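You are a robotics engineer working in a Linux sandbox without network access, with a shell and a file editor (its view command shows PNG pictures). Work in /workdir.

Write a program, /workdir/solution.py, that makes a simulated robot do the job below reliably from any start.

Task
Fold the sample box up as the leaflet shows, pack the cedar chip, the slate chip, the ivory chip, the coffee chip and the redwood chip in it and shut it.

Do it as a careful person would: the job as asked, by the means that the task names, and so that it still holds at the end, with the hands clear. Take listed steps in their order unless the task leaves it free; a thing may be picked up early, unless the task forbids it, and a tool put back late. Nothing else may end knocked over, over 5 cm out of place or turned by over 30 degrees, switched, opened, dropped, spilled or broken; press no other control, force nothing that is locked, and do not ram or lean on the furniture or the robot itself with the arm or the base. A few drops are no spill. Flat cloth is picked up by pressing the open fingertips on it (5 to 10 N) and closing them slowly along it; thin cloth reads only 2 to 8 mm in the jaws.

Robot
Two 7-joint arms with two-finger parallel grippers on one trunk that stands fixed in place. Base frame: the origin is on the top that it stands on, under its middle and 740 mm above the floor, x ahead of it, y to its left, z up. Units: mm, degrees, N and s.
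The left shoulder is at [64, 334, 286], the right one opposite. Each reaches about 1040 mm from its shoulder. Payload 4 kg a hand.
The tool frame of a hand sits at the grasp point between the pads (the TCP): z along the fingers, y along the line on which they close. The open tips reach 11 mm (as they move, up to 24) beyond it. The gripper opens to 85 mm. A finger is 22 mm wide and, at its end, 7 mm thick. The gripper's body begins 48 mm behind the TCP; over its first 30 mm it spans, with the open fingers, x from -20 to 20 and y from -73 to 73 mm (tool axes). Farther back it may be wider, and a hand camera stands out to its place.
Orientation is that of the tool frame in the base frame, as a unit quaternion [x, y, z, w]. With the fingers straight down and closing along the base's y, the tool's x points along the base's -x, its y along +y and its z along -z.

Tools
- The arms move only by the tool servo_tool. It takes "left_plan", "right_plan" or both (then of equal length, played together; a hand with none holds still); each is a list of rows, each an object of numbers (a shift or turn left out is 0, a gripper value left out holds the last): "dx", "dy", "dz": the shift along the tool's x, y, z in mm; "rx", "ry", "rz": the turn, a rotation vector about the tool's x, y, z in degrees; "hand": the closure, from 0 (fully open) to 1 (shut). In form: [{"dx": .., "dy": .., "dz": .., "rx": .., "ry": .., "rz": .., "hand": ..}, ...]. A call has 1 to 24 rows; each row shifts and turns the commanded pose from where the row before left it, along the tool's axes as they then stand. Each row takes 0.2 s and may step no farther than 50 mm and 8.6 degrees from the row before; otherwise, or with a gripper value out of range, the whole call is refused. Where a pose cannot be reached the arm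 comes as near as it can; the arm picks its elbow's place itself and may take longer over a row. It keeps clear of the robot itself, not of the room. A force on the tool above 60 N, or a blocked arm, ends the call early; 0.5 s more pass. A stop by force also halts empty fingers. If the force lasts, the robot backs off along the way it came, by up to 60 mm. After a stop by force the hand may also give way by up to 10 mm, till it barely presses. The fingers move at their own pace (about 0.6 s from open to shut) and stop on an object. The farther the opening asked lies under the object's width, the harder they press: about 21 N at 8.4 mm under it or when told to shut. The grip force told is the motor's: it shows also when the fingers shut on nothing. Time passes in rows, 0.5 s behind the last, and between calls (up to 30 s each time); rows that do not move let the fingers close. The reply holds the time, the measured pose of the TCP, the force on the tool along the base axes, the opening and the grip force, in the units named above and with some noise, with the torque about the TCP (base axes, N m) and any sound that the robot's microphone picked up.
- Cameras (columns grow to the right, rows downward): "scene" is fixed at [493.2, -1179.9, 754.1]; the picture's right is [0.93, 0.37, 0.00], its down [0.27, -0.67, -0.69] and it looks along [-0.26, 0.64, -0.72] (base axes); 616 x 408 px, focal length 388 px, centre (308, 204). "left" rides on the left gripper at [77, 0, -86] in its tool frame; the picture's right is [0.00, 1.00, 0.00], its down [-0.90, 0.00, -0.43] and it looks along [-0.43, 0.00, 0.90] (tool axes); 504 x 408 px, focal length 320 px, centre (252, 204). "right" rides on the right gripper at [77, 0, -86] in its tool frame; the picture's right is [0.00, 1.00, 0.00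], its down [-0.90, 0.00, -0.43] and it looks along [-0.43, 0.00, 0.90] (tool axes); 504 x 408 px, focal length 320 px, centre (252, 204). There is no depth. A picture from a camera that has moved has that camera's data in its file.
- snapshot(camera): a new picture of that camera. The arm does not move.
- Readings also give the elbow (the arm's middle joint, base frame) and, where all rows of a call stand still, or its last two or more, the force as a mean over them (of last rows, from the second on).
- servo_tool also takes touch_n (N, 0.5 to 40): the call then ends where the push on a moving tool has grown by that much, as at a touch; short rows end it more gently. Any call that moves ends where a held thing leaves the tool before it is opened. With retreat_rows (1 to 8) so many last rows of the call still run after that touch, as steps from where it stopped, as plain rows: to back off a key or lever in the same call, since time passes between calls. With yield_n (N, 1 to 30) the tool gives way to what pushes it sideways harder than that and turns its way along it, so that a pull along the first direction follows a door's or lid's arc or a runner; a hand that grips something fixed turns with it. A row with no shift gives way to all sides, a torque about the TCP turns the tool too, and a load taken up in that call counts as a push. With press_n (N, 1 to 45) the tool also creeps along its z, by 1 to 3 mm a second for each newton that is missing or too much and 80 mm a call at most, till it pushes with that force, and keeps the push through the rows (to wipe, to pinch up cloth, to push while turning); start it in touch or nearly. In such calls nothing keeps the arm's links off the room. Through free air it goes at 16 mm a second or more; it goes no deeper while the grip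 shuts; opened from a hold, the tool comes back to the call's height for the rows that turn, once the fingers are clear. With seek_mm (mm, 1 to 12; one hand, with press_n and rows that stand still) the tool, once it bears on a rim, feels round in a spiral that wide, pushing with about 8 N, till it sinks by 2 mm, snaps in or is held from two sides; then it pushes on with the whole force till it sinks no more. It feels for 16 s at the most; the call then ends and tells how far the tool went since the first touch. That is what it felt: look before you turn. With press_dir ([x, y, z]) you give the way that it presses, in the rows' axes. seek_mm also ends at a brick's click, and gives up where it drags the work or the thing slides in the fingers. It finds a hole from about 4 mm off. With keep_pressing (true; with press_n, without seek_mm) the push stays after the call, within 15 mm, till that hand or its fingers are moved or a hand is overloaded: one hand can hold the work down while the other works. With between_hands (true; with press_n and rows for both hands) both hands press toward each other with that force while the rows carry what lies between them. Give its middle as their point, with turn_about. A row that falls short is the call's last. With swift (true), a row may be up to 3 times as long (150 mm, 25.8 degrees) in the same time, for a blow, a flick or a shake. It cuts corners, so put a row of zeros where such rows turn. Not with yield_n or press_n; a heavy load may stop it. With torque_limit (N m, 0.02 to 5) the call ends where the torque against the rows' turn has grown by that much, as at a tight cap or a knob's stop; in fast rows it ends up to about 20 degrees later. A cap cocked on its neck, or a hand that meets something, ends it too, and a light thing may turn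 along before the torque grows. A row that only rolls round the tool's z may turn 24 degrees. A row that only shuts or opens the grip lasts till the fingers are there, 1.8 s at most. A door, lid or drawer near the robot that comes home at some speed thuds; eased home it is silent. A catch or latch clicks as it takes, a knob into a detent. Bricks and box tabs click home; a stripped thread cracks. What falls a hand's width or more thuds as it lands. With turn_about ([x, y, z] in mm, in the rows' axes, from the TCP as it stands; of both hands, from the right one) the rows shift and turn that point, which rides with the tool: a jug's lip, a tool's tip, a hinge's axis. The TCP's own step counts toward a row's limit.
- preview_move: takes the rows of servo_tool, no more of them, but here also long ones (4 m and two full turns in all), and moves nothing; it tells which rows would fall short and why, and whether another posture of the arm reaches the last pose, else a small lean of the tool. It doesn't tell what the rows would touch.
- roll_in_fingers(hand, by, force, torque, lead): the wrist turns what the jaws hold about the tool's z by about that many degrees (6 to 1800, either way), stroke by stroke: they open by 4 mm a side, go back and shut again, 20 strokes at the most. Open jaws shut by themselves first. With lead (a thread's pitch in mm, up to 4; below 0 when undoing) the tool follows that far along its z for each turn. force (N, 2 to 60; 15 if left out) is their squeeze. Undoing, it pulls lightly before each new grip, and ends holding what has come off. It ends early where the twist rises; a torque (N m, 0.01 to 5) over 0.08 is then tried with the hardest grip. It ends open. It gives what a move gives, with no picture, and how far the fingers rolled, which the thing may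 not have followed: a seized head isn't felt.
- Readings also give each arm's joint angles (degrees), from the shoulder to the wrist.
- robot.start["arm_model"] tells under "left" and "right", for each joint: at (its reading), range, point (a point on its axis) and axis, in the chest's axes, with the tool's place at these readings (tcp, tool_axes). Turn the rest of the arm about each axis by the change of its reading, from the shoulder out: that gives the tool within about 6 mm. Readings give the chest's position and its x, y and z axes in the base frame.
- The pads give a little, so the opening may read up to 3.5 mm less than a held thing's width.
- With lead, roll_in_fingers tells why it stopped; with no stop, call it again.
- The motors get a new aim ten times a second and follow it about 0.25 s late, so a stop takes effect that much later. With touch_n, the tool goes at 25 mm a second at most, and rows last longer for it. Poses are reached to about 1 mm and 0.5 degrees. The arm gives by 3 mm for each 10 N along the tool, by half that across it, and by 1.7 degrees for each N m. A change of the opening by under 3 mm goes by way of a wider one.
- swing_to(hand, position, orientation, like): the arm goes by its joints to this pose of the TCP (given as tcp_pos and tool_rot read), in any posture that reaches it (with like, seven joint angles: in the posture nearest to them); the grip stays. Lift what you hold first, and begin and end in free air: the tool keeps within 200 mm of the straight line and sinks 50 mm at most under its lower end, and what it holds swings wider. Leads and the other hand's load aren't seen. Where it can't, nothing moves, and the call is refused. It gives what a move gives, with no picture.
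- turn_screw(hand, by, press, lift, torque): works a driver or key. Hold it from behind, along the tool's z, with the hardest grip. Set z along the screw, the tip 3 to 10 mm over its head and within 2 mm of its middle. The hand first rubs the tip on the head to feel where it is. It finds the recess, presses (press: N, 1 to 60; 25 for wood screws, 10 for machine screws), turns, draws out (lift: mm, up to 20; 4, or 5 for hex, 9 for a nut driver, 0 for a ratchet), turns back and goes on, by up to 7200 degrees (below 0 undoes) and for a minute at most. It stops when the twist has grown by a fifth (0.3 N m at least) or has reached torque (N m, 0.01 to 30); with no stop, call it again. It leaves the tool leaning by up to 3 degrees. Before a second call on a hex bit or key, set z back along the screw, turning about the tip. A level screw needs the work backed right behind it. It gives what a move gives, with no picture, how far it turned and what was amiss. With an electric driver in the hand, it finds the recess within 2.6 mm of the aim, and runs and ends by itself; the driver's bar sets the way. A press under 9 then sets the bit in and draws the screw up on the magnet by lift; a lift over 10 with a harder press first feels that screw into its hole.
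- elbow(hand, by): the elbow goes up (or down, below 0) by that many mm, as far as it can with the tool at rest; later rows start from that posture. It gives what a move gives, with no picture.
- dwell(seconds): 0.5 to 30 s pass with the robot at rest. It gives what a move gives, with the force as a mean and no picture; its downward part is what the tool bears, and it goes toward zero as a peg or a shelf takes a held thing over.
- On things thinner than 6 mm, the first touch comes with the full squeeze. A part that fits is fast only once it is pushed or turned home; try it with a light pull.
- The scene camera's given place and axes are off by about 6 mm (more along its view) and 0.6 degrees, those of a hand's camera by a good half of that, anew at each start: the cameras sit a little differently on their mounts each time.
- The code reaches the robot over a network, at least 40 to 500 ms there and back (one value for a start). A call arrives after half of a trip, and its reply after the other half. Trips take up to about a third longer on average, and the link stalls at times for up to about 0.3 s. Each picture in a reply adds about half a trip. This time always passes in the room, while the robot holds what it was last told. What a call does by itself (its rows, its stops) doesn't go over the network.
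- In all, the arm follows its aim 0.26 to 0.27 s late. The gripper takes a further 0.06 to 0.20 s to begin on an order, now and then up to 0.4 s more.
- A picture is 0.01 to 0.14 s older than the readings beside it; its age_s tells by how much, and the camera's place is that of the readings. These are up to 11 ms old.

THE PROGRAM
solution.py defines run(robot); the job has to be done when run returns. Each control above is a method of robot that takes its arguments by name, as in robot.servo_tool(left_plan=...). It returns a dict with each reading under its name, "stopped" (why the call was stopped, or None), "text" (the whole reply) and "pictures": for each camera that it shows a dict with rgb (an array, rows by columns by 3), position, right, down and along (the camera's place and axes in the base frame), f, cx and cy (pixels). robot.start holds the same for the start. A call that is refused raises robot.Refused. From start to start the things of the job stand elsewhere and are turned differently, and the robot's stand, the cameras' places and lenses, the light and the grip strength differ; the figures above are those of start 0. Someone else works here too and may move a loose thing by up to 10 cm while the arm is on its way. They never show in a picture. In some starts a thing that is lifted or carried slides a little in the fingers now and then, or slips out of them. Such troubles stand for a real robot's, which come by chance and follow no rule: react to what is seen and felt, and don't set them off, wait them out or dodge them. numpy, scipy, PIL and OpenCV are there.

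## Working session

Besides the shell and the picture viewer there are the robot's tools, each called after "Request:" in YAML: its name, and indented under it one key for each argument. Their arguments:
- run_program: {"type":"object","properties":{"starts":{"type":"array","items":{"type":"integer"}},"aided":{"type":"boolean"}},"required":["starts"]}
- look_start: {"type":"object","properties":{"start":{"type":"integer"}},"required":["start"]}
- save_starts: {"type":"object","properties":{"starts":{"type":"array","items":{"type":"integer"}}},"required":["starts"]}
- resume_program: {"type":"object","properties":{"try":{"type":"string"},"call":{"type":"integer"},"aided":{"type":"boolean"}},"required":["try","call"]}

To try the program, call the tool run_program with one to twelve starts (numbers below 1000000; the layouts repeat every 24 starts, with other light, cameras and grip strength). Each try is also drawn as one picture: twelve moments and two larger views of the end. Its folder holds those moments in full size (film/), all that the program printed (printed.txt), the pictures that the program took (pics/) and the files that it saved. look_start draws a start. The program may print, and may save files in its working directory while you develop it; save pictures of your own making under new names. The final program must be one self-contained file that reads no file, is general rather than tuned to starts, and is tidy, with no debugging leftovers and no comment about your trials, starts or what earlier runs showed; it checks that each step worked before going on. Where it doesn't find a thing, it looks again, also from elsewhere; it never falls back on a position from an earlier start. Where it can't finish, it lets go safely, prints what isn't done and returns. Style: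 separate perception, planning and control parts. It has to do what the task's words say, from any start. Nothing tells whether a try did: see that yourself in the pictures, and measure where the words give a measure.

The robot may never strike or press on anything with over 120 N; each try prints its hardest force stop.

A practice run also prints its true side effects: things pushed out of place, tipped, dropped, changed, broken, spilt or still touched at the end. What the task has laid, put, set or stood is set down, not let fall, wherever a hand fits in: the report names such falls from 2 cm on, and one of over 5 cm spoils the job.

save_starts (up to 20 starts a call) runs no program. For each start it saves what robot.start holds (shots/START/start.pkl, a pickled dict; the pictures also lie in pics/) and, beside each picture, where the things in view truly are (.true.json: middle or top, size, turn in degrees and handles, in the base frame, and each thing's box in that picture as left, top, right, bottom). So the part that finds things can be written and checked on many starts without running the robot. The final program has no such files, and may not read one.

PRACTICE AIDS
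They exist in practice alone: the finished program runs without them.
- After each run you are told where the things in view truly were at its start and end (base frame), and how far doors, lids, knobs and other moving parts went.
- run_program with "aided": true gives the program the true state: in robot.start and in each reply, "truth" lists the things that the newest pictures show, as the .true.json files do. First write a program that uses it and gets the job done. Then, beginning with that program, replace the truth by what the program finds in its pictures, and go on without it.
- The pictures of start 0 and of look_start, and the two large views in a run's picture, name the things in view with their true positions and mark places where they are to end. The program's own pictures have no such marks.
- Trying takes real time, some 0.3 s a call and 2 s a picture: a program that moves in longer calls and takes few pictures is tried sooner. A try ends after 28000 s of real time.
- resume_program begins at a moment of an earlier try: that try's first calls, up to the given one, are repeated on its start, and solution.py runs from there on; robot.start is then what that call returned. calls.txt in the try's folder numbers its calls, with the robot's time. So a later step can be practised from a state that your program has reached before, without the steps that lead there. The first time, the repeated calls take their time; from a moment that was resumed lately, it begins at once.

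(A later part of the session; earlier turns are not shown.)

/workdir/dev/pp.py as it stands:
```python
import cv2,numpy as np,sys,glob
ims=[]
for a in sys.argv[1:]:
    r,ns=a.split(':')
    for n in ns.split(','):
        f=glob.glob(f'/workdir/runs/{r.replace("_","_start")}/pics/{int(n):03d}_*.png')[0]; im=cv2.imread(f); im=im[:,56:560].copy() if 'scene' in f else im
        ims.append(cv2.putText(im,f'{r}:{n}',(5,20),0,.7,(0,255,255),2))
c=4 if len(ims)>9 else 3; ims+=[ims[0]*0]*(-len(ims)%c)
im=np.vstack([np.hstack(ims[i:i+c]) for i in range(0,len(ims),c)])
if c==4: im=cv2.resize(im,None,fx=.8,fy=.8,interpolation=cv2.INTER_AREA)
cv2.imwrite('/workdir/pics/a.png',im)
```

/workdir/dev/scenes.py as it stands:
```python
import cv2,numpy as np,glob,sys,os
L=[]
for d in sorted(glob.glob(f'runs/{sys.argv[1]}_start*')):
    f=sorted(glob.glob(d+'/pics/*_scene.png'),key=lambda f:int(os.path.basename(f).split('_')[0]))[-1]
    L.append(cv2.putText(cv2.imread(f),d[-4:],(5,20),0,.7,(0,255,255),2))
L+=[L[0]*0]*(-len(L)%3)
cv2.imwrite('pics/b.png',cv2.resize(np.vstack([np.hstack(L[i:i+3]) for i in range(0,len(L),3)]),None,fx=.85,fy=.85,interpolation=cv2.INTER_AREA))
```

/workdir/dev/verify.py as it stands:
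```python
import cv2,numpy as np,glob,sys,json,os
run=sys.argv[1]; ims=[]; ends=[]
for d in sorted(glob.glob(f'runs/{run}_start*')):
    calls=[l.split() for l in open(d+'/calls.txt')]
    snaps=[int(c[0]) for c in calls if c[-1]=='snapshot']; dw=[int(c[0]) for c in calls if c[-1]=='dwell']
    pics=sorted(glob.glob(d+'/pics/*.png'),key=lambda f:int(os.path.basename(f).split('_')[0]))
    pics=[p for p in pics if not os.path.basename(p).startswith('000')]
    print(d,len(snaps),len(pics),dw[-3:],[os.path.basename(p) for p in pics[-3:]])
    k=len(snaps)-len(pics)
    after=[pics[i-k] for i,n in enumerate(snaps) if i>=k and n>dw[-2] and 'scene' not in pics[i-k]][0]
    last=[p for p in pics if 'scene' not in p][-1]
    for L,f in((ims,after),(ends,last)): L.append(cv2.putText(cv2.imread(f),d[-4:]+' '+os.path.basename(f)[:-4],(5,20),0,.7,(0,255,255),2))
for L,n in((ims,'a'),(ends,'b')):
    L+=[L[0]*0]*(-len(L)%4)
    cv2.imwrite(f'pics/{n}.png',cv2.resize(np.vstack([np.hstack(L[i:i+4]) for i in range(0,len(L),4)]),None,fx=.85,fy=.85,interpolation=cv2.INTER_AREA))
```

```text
start 1052: the program ran to its end; ended at 1638 s after 704 calls; force stops 0; side effects: none; picture: runs/105_start1052/film.png
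truly, at the start (base frame, mm): sample box middle [261.0, -619.0, 2.0], turned 175.0 degrees; cedar chip middle [168.0, -301.0, 10.0], turned 171.0 degrees; sample box inside top [261.0, -621.0, 3.0], turned 175.0 degrees; slate chip middle [299.0, -144.0, 10.0], turned 147.0 degrees; ivory chip middle [344.0, -253.0, 10.0], turned -150.0 degrees; coffee chip middle [168.0, -168.0, 10.0], turned -68.0 degrees; redwood chip middle [-4.0, -236.0, 10.0], turned 10.0 degrees; green t-shirt middle [242.0, 54.0, 41.0], its own corners (two of the hem, then the upper outer ends) [[378.0, 10.0, 2.0], [242.0, 35.0, 1.0], [328.0, 131.0, 3.0], [312.0, -25.0, 1.0]], the middle of its top edge [102.0, 63.0, 9.0], 13% lying open; sample box left front ear middle [406.0, -519.0, 2.0], turned to -0.0 degrees (shut 90.0, open 0.0); sample box left side middle [396.0, -631.0, 2.0], turned to 0.0 degrees (shut 90.0, open 0.0); sample box front wall middle [271.0, -509.0, 2.0], turned to -0.0 degrees (shut 90.0, open 0.0); sample box wall top middle [273.0, -482.0, 2.0], turned to -0.0 degrees (shut 90.0, open 0.0); sample box left back ear middle [387.0, -741.0, 2.0], turned to 0.0 degrees (shut 90.0, open 0.0); sample box inner wall middle [275.0, -455.0, 2.0], turned to 0.0 degrees (shut 90.0, open 0.0); sample box back wall middle [252.0, -730.0, 2.0], turned to 0.0 degrees (shut 90.0, open 0.0); sample box left lid wing middle [368.0, -849.0, 2.0], turned to 0.0 degrees (shut 90.0, open 0.0)
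truly, at the end (base frame, mm): sample box inside top [307.0, -270.0, 3.0], turned -66.0 degrees; sample box lid middle [309.0, -268.0, 47.0], turned to 91.0 degrees (shut 90.0, open 0.0); sample box wall top middle [229.0, -305.0, 50.0], turned to 80.3 degrees (shut 90.0, open 0.0); sample box inner wall middle [233.0, -303.0, 27.0], turned to 98.7 degrees (shut 90.0, open 0.0); sample box lid flap middle [237.0, -301.0, 26.0], turned to 94.9 degrees (shut 90.0, open 0.0); sample box front wall middle [226.0, -306.0, 26.0], turned to 89.5 degrees (shut 90.0, open 0.0); sample box left lid wing middle [263.0, -171.0, 29.0], turned to 87.8 degrees (shut 90.0, open 0.0); sample box back wall middle [384.0, -235.0, 26.0], turned to 90.5 degrees (shut 90.0, open 0.0); sample box left side middle [259.0, -169.0, 26.0], turned to 89.6 degrees (shut 90.0, open 0.0); sample box right lid wing middle [351.0, -368.0, 29.0], turned to 87.8 degrees (shut 90.0, open 0.0); sample box right side middle [351.0, -372.0, 26.0], turned to 89.8 degrees (shut 90.0, open 0.0); leaflet middle [-89.0, -606.0, 133.0], turned 91.0 degrees; brass center boss middle [82.0, -1150.0, 10.0], turned -90.0 degrees; west letter tile middle [167.0, -1150.0, 10.0], turned -100.0 degrees; green t-shirt middle [242.0, 54.0, 41.0], its own corners (two of the hem, then the upper outer ends) [[378.0, 10.0, 2.0], [242.0, 35.0, 1.0], [328.0, 131.0, 3.0], [312.0, -25.0, 1.0]], the middle of its top edge [102.0, 63.0, 9.0], 13% lying open; north letter tile middle [257.0, -1150.0, 10.0], turned 102.0 degrees
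truly, parts that move: sample box left front ear turns from 90 (shut) to 0 (open) degrees: -0 at the start, -57.3 to 143.4 on the way, 89.6 at the end; sample box left side turns from 90 (shut) to 0 (open) degrees: 0 at the start, 0 to 154.2 on the way, 89.6 at the end; sample box front wall turns from 90 (shut) to 0 (open) degrees: -0 at the start, -0 to 89.9 on the way, 89.5 at the end; sample box wall top turns from 90 (shut) to 0 (open) degrees: -0 at the start, -0 to 97.7 on the way, 80.3 at the end; sample box left back ear turns from 90 (shut) to 0 (open) degrees: 0 at the start, -57.3 to 149.3 on the way, 88.4 at the end; sample box inner wall turns from 90 (shut) to 0 (open) degrees: 0 at the start, 0 to 106 on the way, 98.7 at the end; sample box back wall turns from 90 (shut) to 0 (open) degrees: 0 at the start, -2.4 to 90.5 on the way, 90.5 at the end; sample box left lid wing turns from 90 (shut) to 0 (open) degrees: 0 at the start, 0 to 105.9 on the way, 87.8 at the end
Looking from elsewhere: the right hand cannot get out of the way
Looking from elsewhere: the right hand cannot get out of the way
Looking from elsewhere: the right hand cannot get out of the way
Looking from elsewhere: the right hand cannot get out of the way
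Looking from elsewhere: the right hand cannot get out of the way
Looking from elsewhere: the right hand cannot get out of the way
Trying a chip again: the fingers did not get the chip

start 1053: the program ran to its end; ended at 1661 s after 702 calls; force stops 0; side effects: none; picture: runs/105_start1053/film.png
truly, at the start (base frame, mm): sample box middle [236.0, -461.0, 2.0], turned -177.0 degrees; cedar chip middle [88.0, -191.0, 10.0], turned 15.0 degrees; sample box inside top [236.0, -463.0, 3.0], turned -177.0 degrees; slate chip middle [150.0, -90.0, 10.0], turned -121.0 degrees; ivory chip middle [332.0, -144.0, 10.0], turned -176.0 degrees; coffee chip middle [188.0, -193.0, 10.0], turned 33.0 degrees; redwood chip middle [24.0, -101.0, 10.0], turned 77.0 degrees; sample box left back ear middle [378.0, -563.0, 2.0], turned to 0.0 degrees (shut 90.0, open 0.0); sample box left lid wing middle [375.0, -672.0, 2.0], turned to 0.0 degrees (shut 90.0, open 0.0); sample box left side middle [371.0, -453.0, 2.0], turned to 0.0 degrees (shut 90.0, open 0.0); sample box back wall middle [243.0, -571.0, 2.0], turned to -0.0 degrees (shut 90.0, open 0.0); sample box lid middle [249.0, -677.0, 2.0], turned to 0.0 degrees (shut 90.0, open 0.0); sample box lid flap middle [255.0, -778.0, 2.0], turned to 0.0 degrees (shut 90.0, open 0.0); sample box left front ear middle [364.0, -340.0, 2.0], turned to -0.0 degrees (shut 90.0, open 0.0); green t-shirt middle [192.0, 104.0, 41.0], its own corners (two of the hem, then the upper outer ends) [[328.0, 60.0, 2.0], [192.0, 86.0, 1.0], [278.0, 181.0, 3.0], [262.0, 25.0, 1.0]], the middle of its top edge [52.0, 113.0, 9.0], 13% lying open; sample box right lid wing middle [124.0, -687.0, 2.0], turned to 0.0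 degrees (shut 90.0, open 0.0)
truly, at the end (base frame, mm): sample box inside top [307.0, -251.0, 3.0], turned -74.0 degrees; sample box lid middle [309.0, -250.0, 48.0], turned to 90.4 degrees (shut 90.0, open 0.0); sample box wall top middle [225.0, -275.0, 50.0], turned to 81.9 degrees (shut 90.0, open 0.0); sample box lid flap middle [233.0, -272.0, 27.0], turned to 95.2 degrees (shut 90.0, open 0.0); sample box inner wall middle [229.0, -274.0, 27.0], turned to 97.2 degrees (shut 90.0, open 0.0); sample box front wall middle [222.0, -276.0, 26.0], turned to 89.5 degrees (shut 90.0, open 0.0); sample box left lid wing middle [276.0, -147.0, 30.0], turned to 87.8 degrees (shut 90.0, open 0.0); sample box back wall middle [388.0, -227.0, 26.0], turned to 90.5 degrees (shut 90.0, open 0.0); sample box left side middle [274.0, -144.0, 26.0], turned to 89.8 degrees (shut 90.0, open 0.0); sample box right lid wing middle [337.0, -354.0, 30.0], turned to 87.7 degrees (shut 90.0, open 0.0); sample box right side middle [336.0, -359.0, 26.0], turned to 89.2 degrees (shut 90.0, open 0.0); brass center boss middle [32.0, -1100.0, 10.0], turned -90.0 degrees; west letter tile middle [117.0, -1100.0, 10.0], turned -100.0 degrees; north letter tile middle [207.0, -1100.0, 10.0], turned 102.0 degrees; cream compass point middle [74.0, -1180.0, 10.0], turned -98.0 degrees; orange compass point middle [199.0, -1180.0, 10.0], turned -87.0 degrees
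truly, parts that move: sample box left back ear turns from 90 (shut) to 0 (open) degrees: 0 at the start, -27.9 to 145.4 on the way, 89.5 at the end; sample box left lid wing turns from 90 (shut) to 0 (open) degrees: 0 at the start, 0 to 104.4 on the way, 87.8 at the end; sample box left side turns from 90 (shut) to 0 (open) degrees: 0 at the start, 0 to 146.7 on the way, 89.8 at the end; sample box back wall turns from 90 (shut) to 0 (open) degrees: -0 at the start, -2.4 to 90.5 on the way, 90.5 at the end; sample box lid turns from 90 (shut) to 0 (open) degrees: 0 at the start, -1.9 to 90.4 on the way, 90.4 at the end; sample box lid flap turns from 90 (shut) to 0 (open) degrees: 0 at the start, 0 to 159.9 on the way, 95.2 at the end; sample box left front ear turns from 90 (shut) to 0 (open) degrees: -0 at the start, -27.9 to 144.5 on the way, 89.6 at the end; sample box right lid wing turns from 90 (shut) to 0 (open) degrees: 0 at the start, 0 to 104.6 on the way, 87.7 at the end
Trying the right side again: the finger slipped off the edge
Trying a chip again: the chip is not to be seen where it was

start 1054: the program ran to its end; ended at 1630 s after 660 calls; force stops 0; side effects: none; picture: runs/105_start1054/film.png
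truly, at the start (base frame, mm): sample box middle [581.0, -250.0, 2.0], turned -168.0 degrees; cedar chip middle [143.0, -159.0, 10.0], turned 21.0 degrees; sample box inside top [581.0, -252.0, 3.0], turned -168.0 degrees; slate chip middle [407.0, 105.0, 10.0], turned 13.0 degrees; ivory chip middle [316.0, -211.0, 10.0], turned 143.0 degrees; coffee chip middle [295.0, -42.0, 10.0], turned 17.0 degrees; redwood chip middle [429.0, -12.0, 10.0], turned -131.0 degrees; sample box right back ear middle [473.0, -387.0, 2.0], turned to 0.0 degrees (shut 90.0, open 0.0); sample box right lid wing middle [506.0, -491.0, 2.0], turned to 0.0 degrees (shut 90.0, open 0.0); leaflet middle [289.0, -567.0, 133.0], turned 137.0 degrees; sample box right side middle [449.0, -279.0, 2.0], turned to 0.0 degrees (shut 90.0, open 0.0); sample box back wall middle [605.0, -358.0, 2.0], turned to -0.0 degrees (shut 90.0, open 0.0); sample box lid middle [628.0, -461.0, 2.0], turned to 0.0 degrees (shut 90.0, open 0.0); sample box right front ear middle [424.0, -169.0, 2.0], turned to -0.0 degrees (shut 90.0, open 0.0); sample box inner wall middle [545.0, -89.0, 2.0], turned to -0.0 degrees (shut 90.0, open 0.0); sample box wall top middle [551.0, -115.0, 2.0], turned to -0.0 degrees (shut 90.0, open 0.0)
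truly, at the end (base frame, mm): sample box middle [476.0, -303.0, 2.0], turned -29.0 degrees; cedar chip middle [420.0, -296.0, 32.0], turned 152.0 degrees; sample box inside top [477.0, -302.0, 3.0], turned -29.0 degrees; slate chip middle [494.0, -270.0, 13.0], turned 150.0 degrees; ivory chip middle [512.0, -346.0, 32.0], turned 151.0 degrees; coffee chip middle [420.0, -296.0, 13.0], turned -30.0 degrees; redwood chip middle [510.0, -347.0, 13.0], turned 148.0 degrees; sample box lid middle [479.0, -300.0, 48.0], turned to 90.5 degrees (shut 90.0, open 0.0); sample box wall top middle [435.0, -376.0, 50.0], turned to 81.5 degrees (shut 90.0, open 0.0); sample box lid flap middle [439.0, -369.0, 27.0], turned to 92.8 degrees (shut 90.0, open 0.0); sample box inner wall middle [437.0, -373.0, 27.0], turned to 97.5 degrees (shut 90.0, open 0.0); sample box front wall middle [434.0, -379.0, 26.0], turned to 89.5 degrees (shut 90.0, open 0.0); sample box right lid wing middle [571.0, -355.0, 30.0], turned to 87.8 degrees (shut 90.0, open 0.0); sample box back wall middle [519.0, -228.0, 26.0], turned to 90.5 degrees (shut 90.0, open 0.0); sample box left lid wing middle [383.0, -249.0, 30.0], turned to 87.8 degrees (shut 90.0, open 0.0); sample box right side middle [574.0, -358.0, 26.0], turned to 89.8 degrees (shut 90.0, open 0.0)
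truly, parts that move: sample box right back ear turns from 90 (shut) to 0 (open) degrees: 0 at the start, -31.2 to 148.5 on the way, 89.5 at the end; sample box right lid wing turns from 90 (shut) to 0 (open) degrees: 0 at the start, 0 to 104.4 on the way, 87.8 at the end; sample box right side turns from 90 (shut) to 0 (open) degrees: 0 at the start, 0 to 147.5 on the way, 89.8 at the end; sample box back wall turns from 90 (shut) to 0 (open) degrees: -0 at the start, -2.5 to 90.5 on the way, 90.5 at the end; sample box lid turns from 90 (shut) to 0 (open) degrees: 0 at the start, -1.9 to 90.5 on the way, 90.5 at the end; sample box right front ear turns from 90 (shut) to 0 (open) degrees: -0 at the start, -31.3 to 144.2 on the way, 89.6 at the end; sample box inner wall turns from 90 (shut) to 0 (open) degrees: -0 at the start, -0 to 108.9 on the way, 97.5 at the end; sample box wall top turns from 90 (shut) to 0 (open) degrees: -0 at the start, -0 to 97.9 on the way, 81.5 at the end
Trying the right side again: the finger slipped off the edge
Trying a chip again: a finger came down on something beside the chip

start 1060: the program ran to its end; ended at 1982 s after 814 calls; force stops 0; side effects: none; picture: runs/105_start1060/film.png
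truly, at the start (base frame, mm): sample box middle [141.0, 637.0, 2.0], turned 155.0 degrees; cedar chip middle [166.0, 257.0, 10.0], turned -173.0 degrees; sample box inside top [140.0, 636.0, 3.0], turned 155.0 degrees; slate chip middle [284.0, 256.0, 10.0], turned -13.0 degrees; ivory chip middle [44.0, 221.0, 10.0], turned -70.0 degrees; coffee chip middle [376.0, 313.0, 10.0], turned -179.0 degrees; redwood chip middle [287.0, 351.0, 10.0], turned -73.0 degrees; leaflet middle [480.0, 654.0, 133.0], turned -81.0 degrees; sample box left front ear middle [311.0, 682.0, 2.0], turned to -0.0 degrees (shut 90.0, open 0.0); sample box left side middle [264.0, 580.0, 2.0], turned to 0.0 degrees (shut 90.0, open 0.0); green t-shirt middle [158.0, 46.0, 41.0], its own corners (two of the hem, then the upper outer ends) [[22.0, 90.0, 2.0], [158.0, 64.0, 1.0], [72.0, -31.0, 3.0], [88.0, 125.0, 1.0]], the middle of its top edge [298.0, 37.0, 9.0], 13% lying open; sample box left back ear middle [217.0, 480.0, 2.0], turned to 0.0 degrees (shut 90.0, open 0.0); sample box front wall middle [188.0, 738.0, 2.0], turned to -0.0 degrees (shut 90.0, open 0.0); sample box wall top middle [199.0, 762.0, 2.0], turned to -0.0 degrees (shut 90.0, open 0.0); sample box inner wall middle [211.0, 787.0, 2.0], turned to -0.0 degrees (shut 90.0, open 0.0)
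truly, at the end (base frame, mm): sample box inside top [393.0, 242.0, 3.0], turned 128.0 degrees; sample box lid middle [391.0, 240.0, 49.0], turned to 90.1 degrees (shut 90.0, open 0.0); sample box wall top middle [461.0, 294.0, 50.0], turned to 80.4 degrees (shut 90.0, open 0.0); sample box lid flap middle [455.0, 289.0, 28.0], turned to 92.8 degrees (shut 90.0, open 0.0); sample box inner wall middle [458.0, 292.0, 27.0], turned to 98.7 degrees (shut 90.0, open 0.0); sample box front wall middle [463.0, 296.0, 26.0], turned to 89.5 degrees (shut 90.0, open 0.0); sample box left lid wing middle [460.0, 157.0, 30.0], turned to 87.8 degrees (shut 90.0, open 0.0); sample box back wall middle [327.0, 190.0, 26.0], turned to 90.5 degrees (shut 90.0, open 0.0); sample box right lid wing middle [327.0, 327.0, 30.0], turned to 87.7 degrees (shut 90.0, open 0.0); sample box left side middle [463.0, 155.0, 26.0], turned to 89.8 degrees (shut 90.0, open 0.0); sample box right side middle [326.0, 331.0, 26.0], turned to 89.6 degrees (shut 90.0, open 0.0); green t-shirt middle [158.0, 46.0, 41.0], its own corners (two of the hem, then the upper outer ends) [[22.0, 90.0, 2.0], [158.0, 64.0, 1.0], [72.0, -31.0, 3.0], [88.0, 125.0, 1.0]], the middle of its top edge [298.0, 37.0, 9.0], 13% lying open
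truly, parts that move: sample box left front ear turns from 90 (shut) to 0 (open) degrees: -0 at the start, -60.5 to 143.3 on the way, 89.6 at the end; sample box left side turns from 90 (shut) to 0 (open) degrees: 0 at the start, 0 to 155.2 on the way, 89.8 at the end; sample box left back ear turns from 90 (shut) to 0 (open) degrees: 0 at the start, -60.5 to 145.4 on the way, 90 at the end; sample box front wall turns from 90 (shut) to 0 (open) degrees: -0 at the start, -0 to 89.7 on the way, 89.5 at the end; sample box wall top turns from 90 (shut) to 0 (open) degrees: -0 at the start, -0 to 97.7 on the way, 80.4 at the end; sample box inner wall turns from 90 (shut) to 0 (open) degrees: -0 at the start, -0 to 106 on the way, 98.7 at the end; sample box right side turns from 90 (shut) to 0 (open) degrees: 0 at the start, 0 to 153.9 on the way, 89.6 at the end; sample box back wall turns from 90 (shut) to 0 (open) degrees: -0 at the start, -2.5 to 90.5 on the way, 90.5 at the end
Looking from elsewhere: the left hand cannot get out of the way
Trying the inner wall again: the move of the right hand ended early: stopped in row 15 (right hand): the held thing left the tool; the commanded pose is now the measured one
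Trying a chip again: the chip is not to be seen where it was
Trying a chip again: the move of the left hand ended early: out of reach
Trying a chip again: the move of the left hand ended early: stopped in row 16 (left hand): the held thing left the tool; the commanded pose is now the measured one
Trying a chip again: the chip is not to be seen where it was
```

```bash
cd /workdir && python3 dev/verify.py 105 >/dev/null && cp pics/b.png pics/c.png && python3 dev/scenes.py 105
```

```text
(no output)
```

View /workdir/pics/a.png

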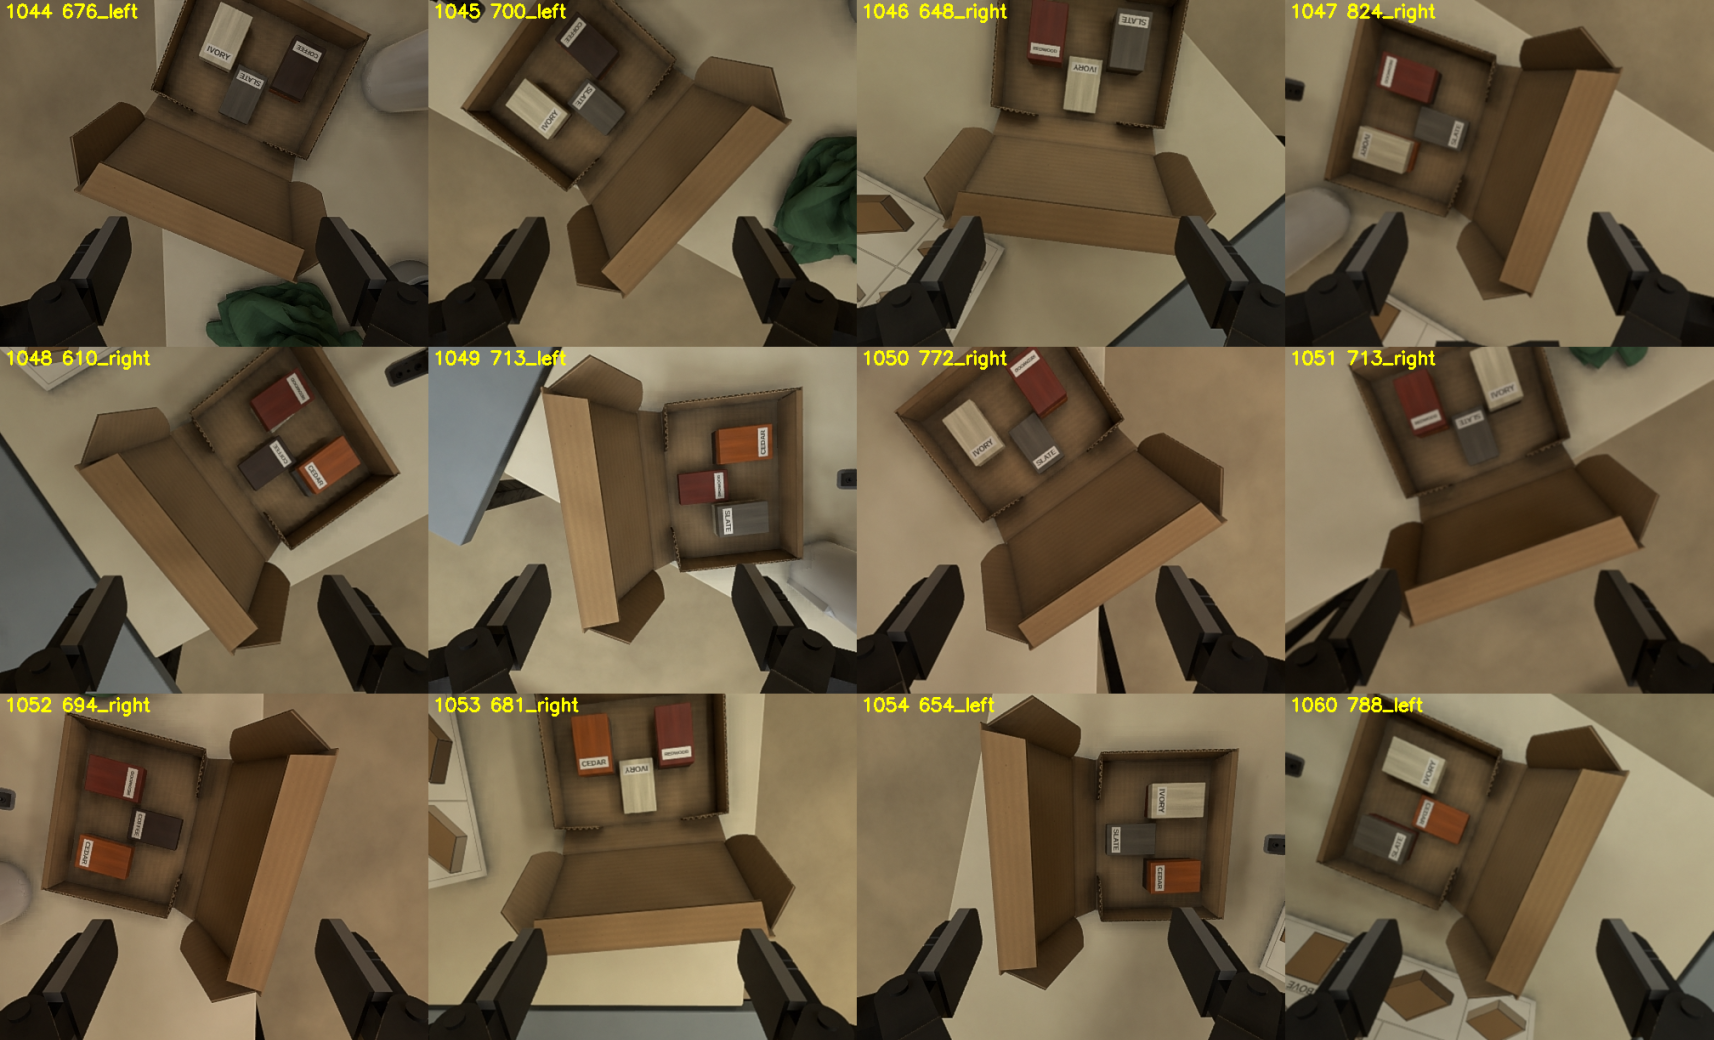

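View /workdir/pics/c.png

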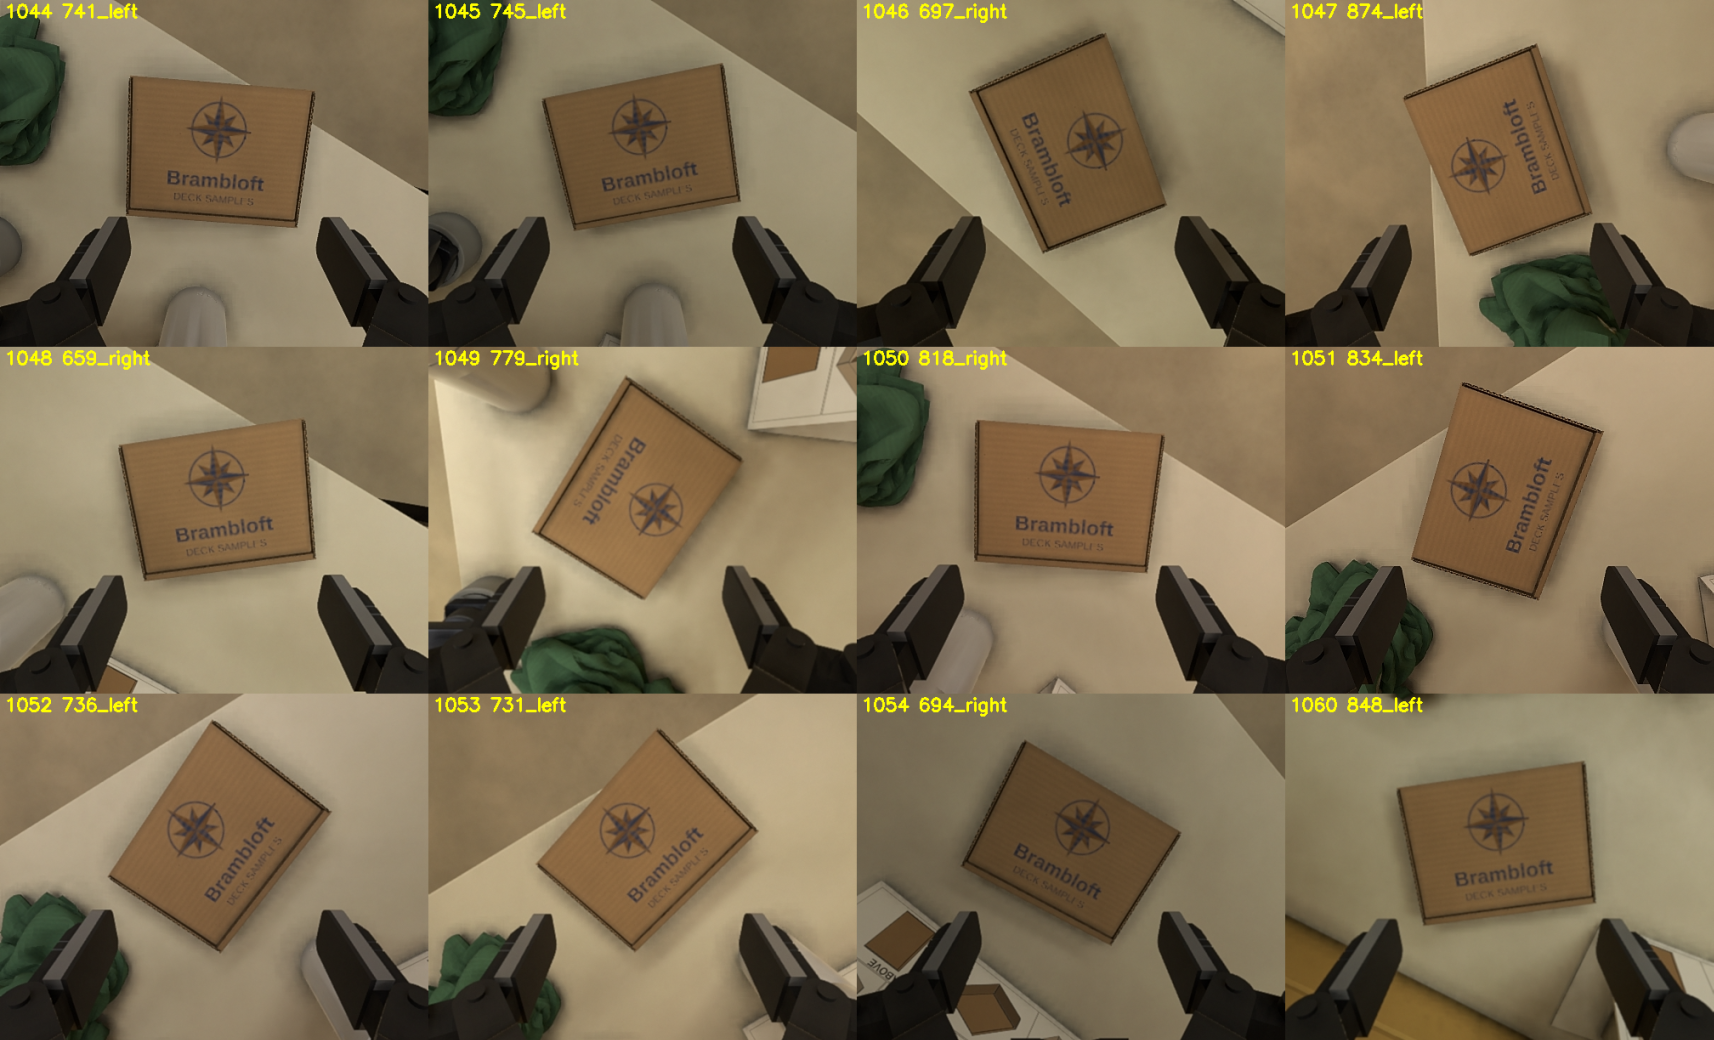

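View /workdir/pics/b.png

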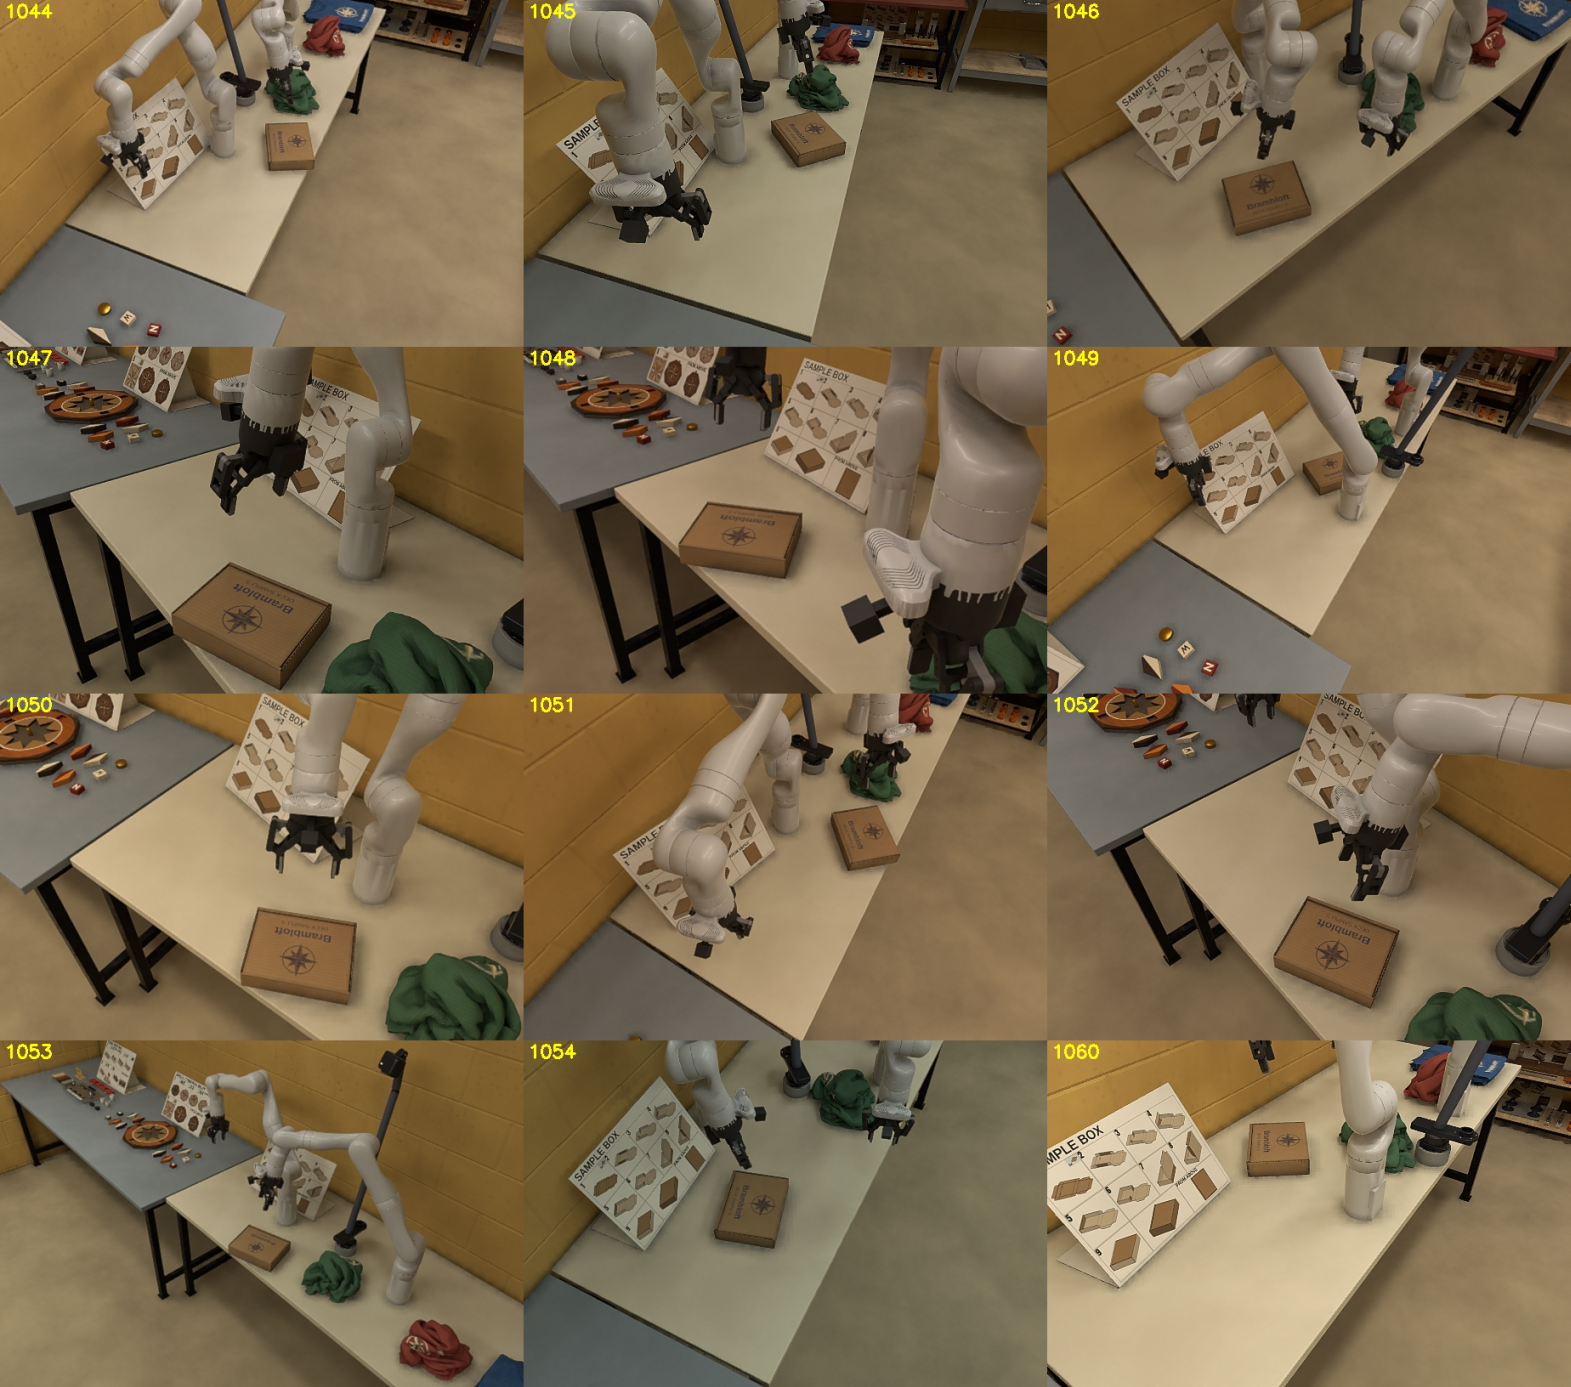

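```bash
cd /workdir && ls runs/105_start1051/pics | grep png | awk -F_ '$1>=700' | tr '\n' ' '; echo; grep -n "dwell" runs/105_start1051/calls.txt | tr '\n' ' '; ls runs/105_start1051/film; cat runs/105_start1051/printed.txt | cut -c1-150
```

```text
702_scene.png 703_right.png 713_right.png 714_scene.png 720_scene.png 721_left.png 725_scene.png 726_left.png 735_scene.png 736_right.png 737_scene.png 738_left.png 739_right.png 747_right.png 748_scene.png 751_scene.png 752_left.png 756_scene.png 757_left.png 764_scene.png 765_right.png 766_scene.png 767_left.png 768_right.png 776_right.png 777_scene.png 787_scene.png 788_left.png 792_scene.png 793_left.png 801_scene.png 802_right.png 803_scene.png 804_left.png 805_right.png 813_left.png 814_scene.png 822_scene.png 823_left.png 834_left.png 835_scene.png 
124:124 294.5 s dwell 168:168 398.1 s dwell 201:201 480.3 s dwell 234:234 564.7 s dwell 270:270 643.0 s dwell 363:363 860.7 s dwell 392:392 929.7 s dwell 414:414 976.5 s dwell 432:432 1019.6 s dwell 448:448 1063.8 s dwell 480:480 1133.8 s dwell 508:508 1206.3 s dwell 674:674 1582.8 s dwell 796:796 1884.3 s dwell 00_0s.png
01_406s.png
02_806s.png
03_915s.png
04_1154s.png
05_1368s.png
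06_1520s.png
07_1650s.png
08_1723s.png
09_1787s.png
10_1830s.png
11_1899s.png
Looking from elsewhere: the right hand cannot get out of the way
Trying the right side again: the finger slipped off the edge
Trying a chip again: the fingers did not get the chip
Trying a chip again: the chip has left the fingers
Trying the lid again: the move of the right and left hand ended early: stopped in row 16 (right hand): the force on the tool passed its limit at 70 N 
Trying the lid again: the move of the right and left hand ended early: stopped in row 16 (right hand): the force on the tool passed its limit at 70 N 
```

View /workdir/runs/105_start1051/film.png

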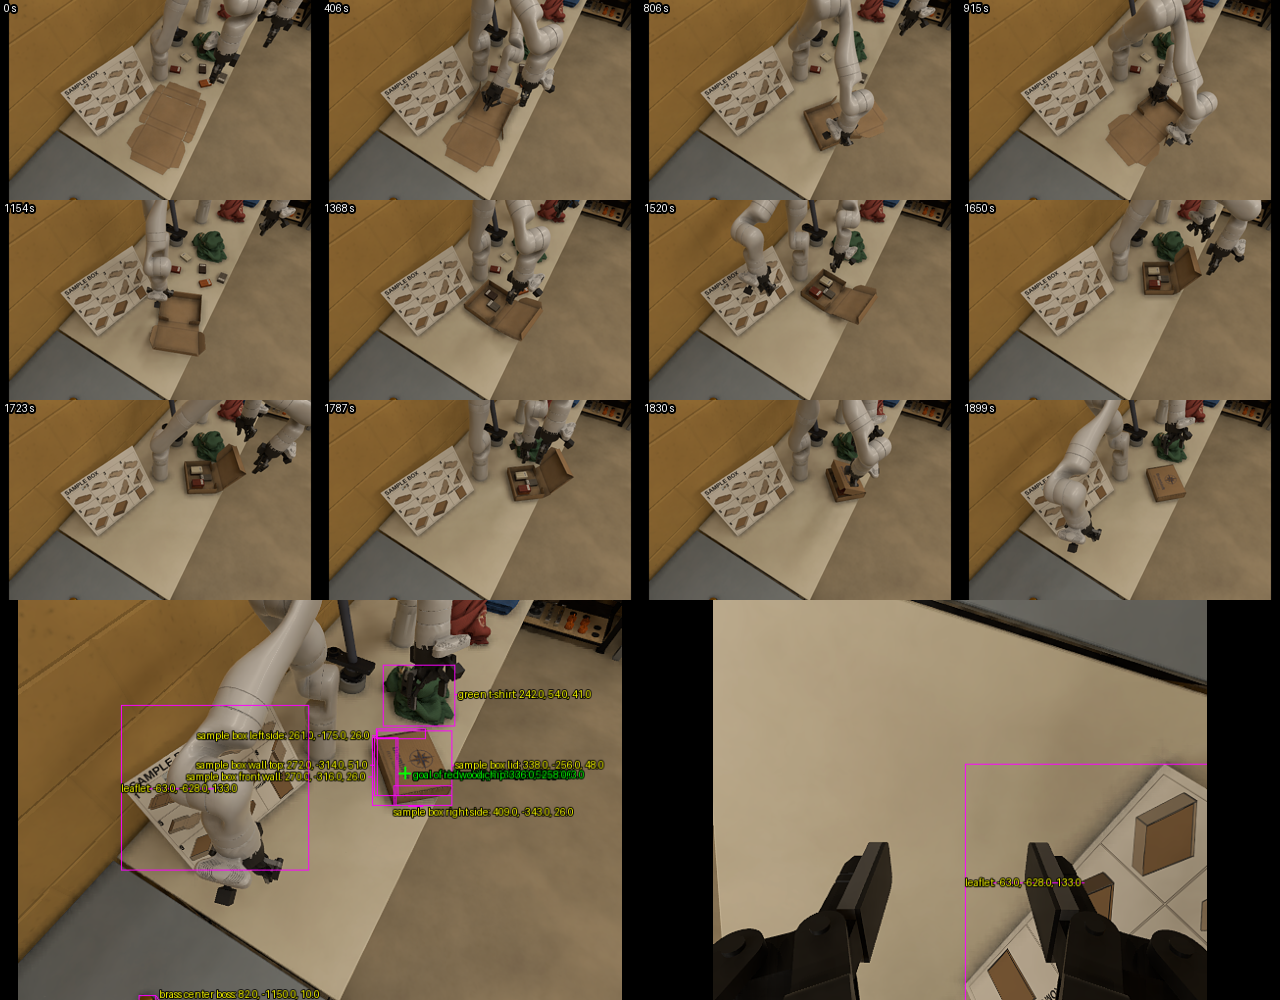

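```bash
cd /workdir && python3 dev/pp.py 105_1051:713,735,738,739,747,748,766,767,768,776,777,803,804,805,813,814; sed -n '/^def tucking/,/^def closing_lid/p' src/c_steps.py; sed -n '690,745p' runs/105_start1051/calls.txt | tr '\n' ';'
```

```text
def tucking(shape):
    """Each hand takes a corner of the lid between its open fingers, so that the wing is held in as the lid comes down."""
    askew, width = 25, 55.0

    def path(box, sign, pitch, flip):
        y, outward = box.axes[:, 1], sign * box.axes[:, 0]

        def on(a, out=0.0, radius=128.0, off=0.0):
            normal, radial = y * cosd(a) + UP * sind(a), UP * cosd(a) - y * sind(a)
            closing = outward * cosd(askew) - normal * sind(askew)
            rot = turn(closing * sign, pitch) @ tool_frame(-UP + closing * closing[2], flip * closing)
            inner = (box.point([0, END_Y, WALL + CARD / 2]) + radial * radius
                     + normal * (CARD / 2 + 11 * abs(rot[:, 0] @ normal) + off)
                     + outward * (WING_X - 6 - width * cosd(askew) + 11 * abs(rot[:, 0] @ outward) + out))
            return fingers(inner + closing * width / 2, rot, width)

        def behind(a, back=0):
            return shifted(on(0, 35, 163.5), y * (210 * cosd(a) + back) + UP * (210 * sind(a) - 240))

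        start = min(lid_edge_angle(box), 90)
        rise = [behind(start, 16)] + [behind(a) for a in np.linspace(start, 90, 3)] + [on(14, 35), on(28, 35)]
        down = [on(28, 18)] + [on(a) for a in (28, 38, 48, 58, 68)]
        return [lifted(rise[0], 80)], rise, down, [on(68, 16), on(68, 16, off=12), lifted(on(68, 16, off=12), 90)]

    parts = [Part(shape, path, itertools.product([sign], range(-30, 31, 10), FLIPS),
                  lambda sign, pitch, flip: 0.3 * abs(pitch), keys=12) for sign in FLIPS]
    states = [shape.folded({"back wall": 90, "lid": a}) for a in (10, 45, 66)]
    return Step(parts, states[:2], list(itertools.product((-85, 85), (-70, 55))), then=closing_lid(states[2]))


def closing_lid(shape):
690 1623.0 s servo_tool;691 1626.4 s servo_tool;692 1626.6 s snapshot;693 1627.0 s snapshot;694 1629.3 s swing_to;695 1634.3 s servo_tool;696 1636.1 s swing_to;697 1639.7 s servo_tool;698 1641.1 s swing_to;699 1646.5 s servo_tool;700 1648.7 s swing_to;701 1650.3 s servo_tool;702 1650.5 s snapshot;703 1650.9 s snapshot;704 1651.6 s snapshot;705 1652.0 s snapshot;706 1652.3 s snapshot;707 1653.7 s servo_tool;708 1658.9 s servo_tool;709 1662.7 s servo_tool;710 1664.4 s servo_tool;711 1667.2 s servo_tool;712 1670.3 s servo_tool;713 1674.4 s servo_tool;714 1674.7 s snapshot;715 1675.0 s snapshot;716 1688.9 s servo_tool;717 1690.4 s swing_to;718 1690.7 s snapshot;719 1691.0 s snapshot;720 1694.5 s servo_tool;721 1696.9 s servo_tool;722 1700.5 s servo_tool;723 1700.7 s snapshot;724 1701.0 s snapshot;725 1705.8 s servo_tool;726 1708.0 s swing_to;727 1713.4 s servo_tool;728 1715.4 s swing_to;729 1716.9 s servo_tool;730 1721.7 s servo_tool;731 1722.0 s snapshot;732 1722.3 s snapshot;733 1722.9 s snapshot;734 1723.2 s snapshot;735 1723.5 s snapshot;736 1724.9 s servo_tool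;737 1730.5 s servo_tool;738 1734.3 s servo_tool;739 1735.5 s servo_tool;740 1737.6 s servo_tool;741 1740.8 s servo_tool;742 1745.5 s servo_tool;743 1745.7 s snapshot;744 1746.0 s snapshot;745 1760.2 s servo_tool;
```

View /workdir/pics/a.png

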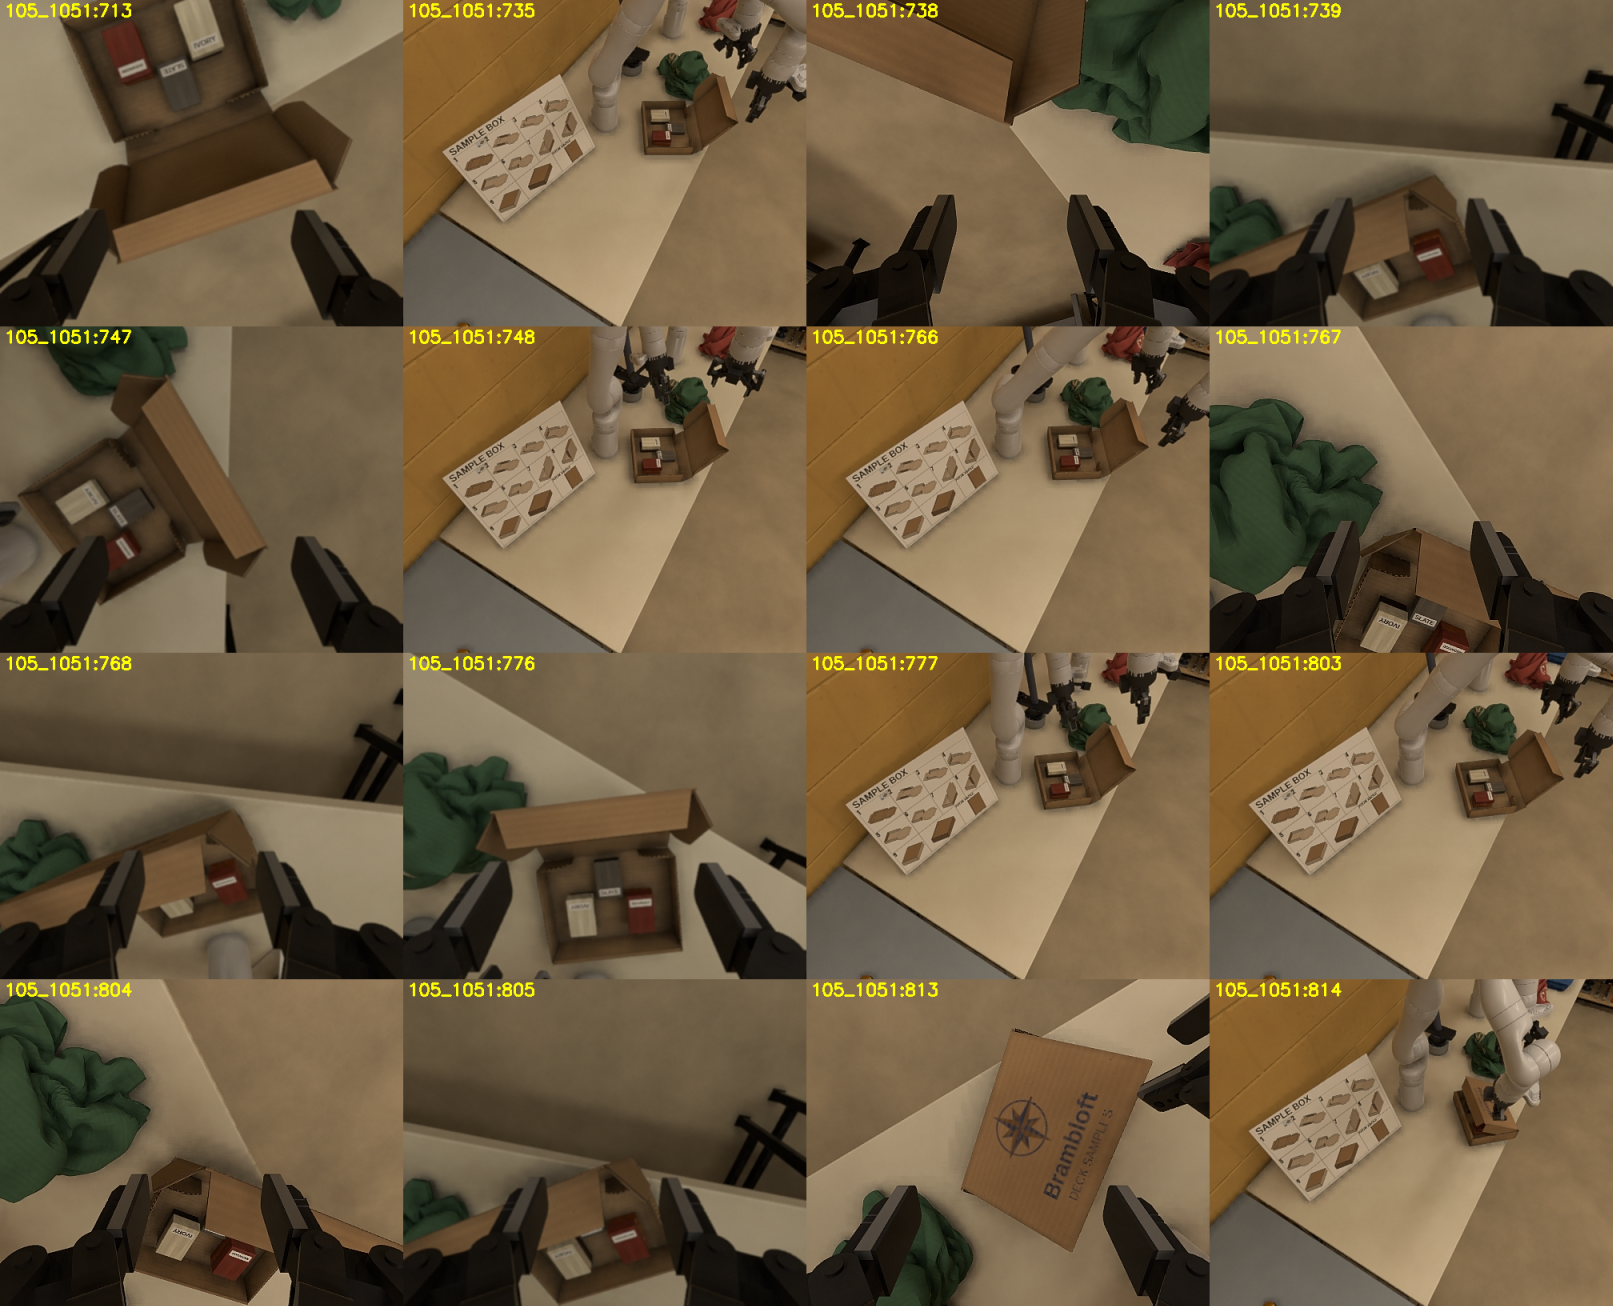

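```bash
cd /workdir && cmp solution.py runs/105_start1060/solution.py && cmp solution.py runs/104_start1031/solution.py && echo identical; grep -c "Not done" runs/10[45]_start*/printed.txt | grep -v ":0"; echo slips; grep -c "chip has left the fingers\|chip again.*held thing left" runs/10[45]_start*/printed.txt | grep -v ":0"; echo retries; grep -l "Trying\|not taken" runs/10[45]_start*/printed.txt | wc -l; grep -n "open(\|pickle\|truth\|import os" solution.py | grep -v "opened("
```

```text
identical
slips
runs/105_start1044/printed.txt:1
runs/105_start1045/printed.txt:1
runs/105_start1047/printed.txt:2
runs/105_start1049/printed.txt:1
runs/105_start1050/printed.txt:1
runs/105_start1051/printed.txt:1
runs/105_start1060/printed.txt:1
retries
21
```

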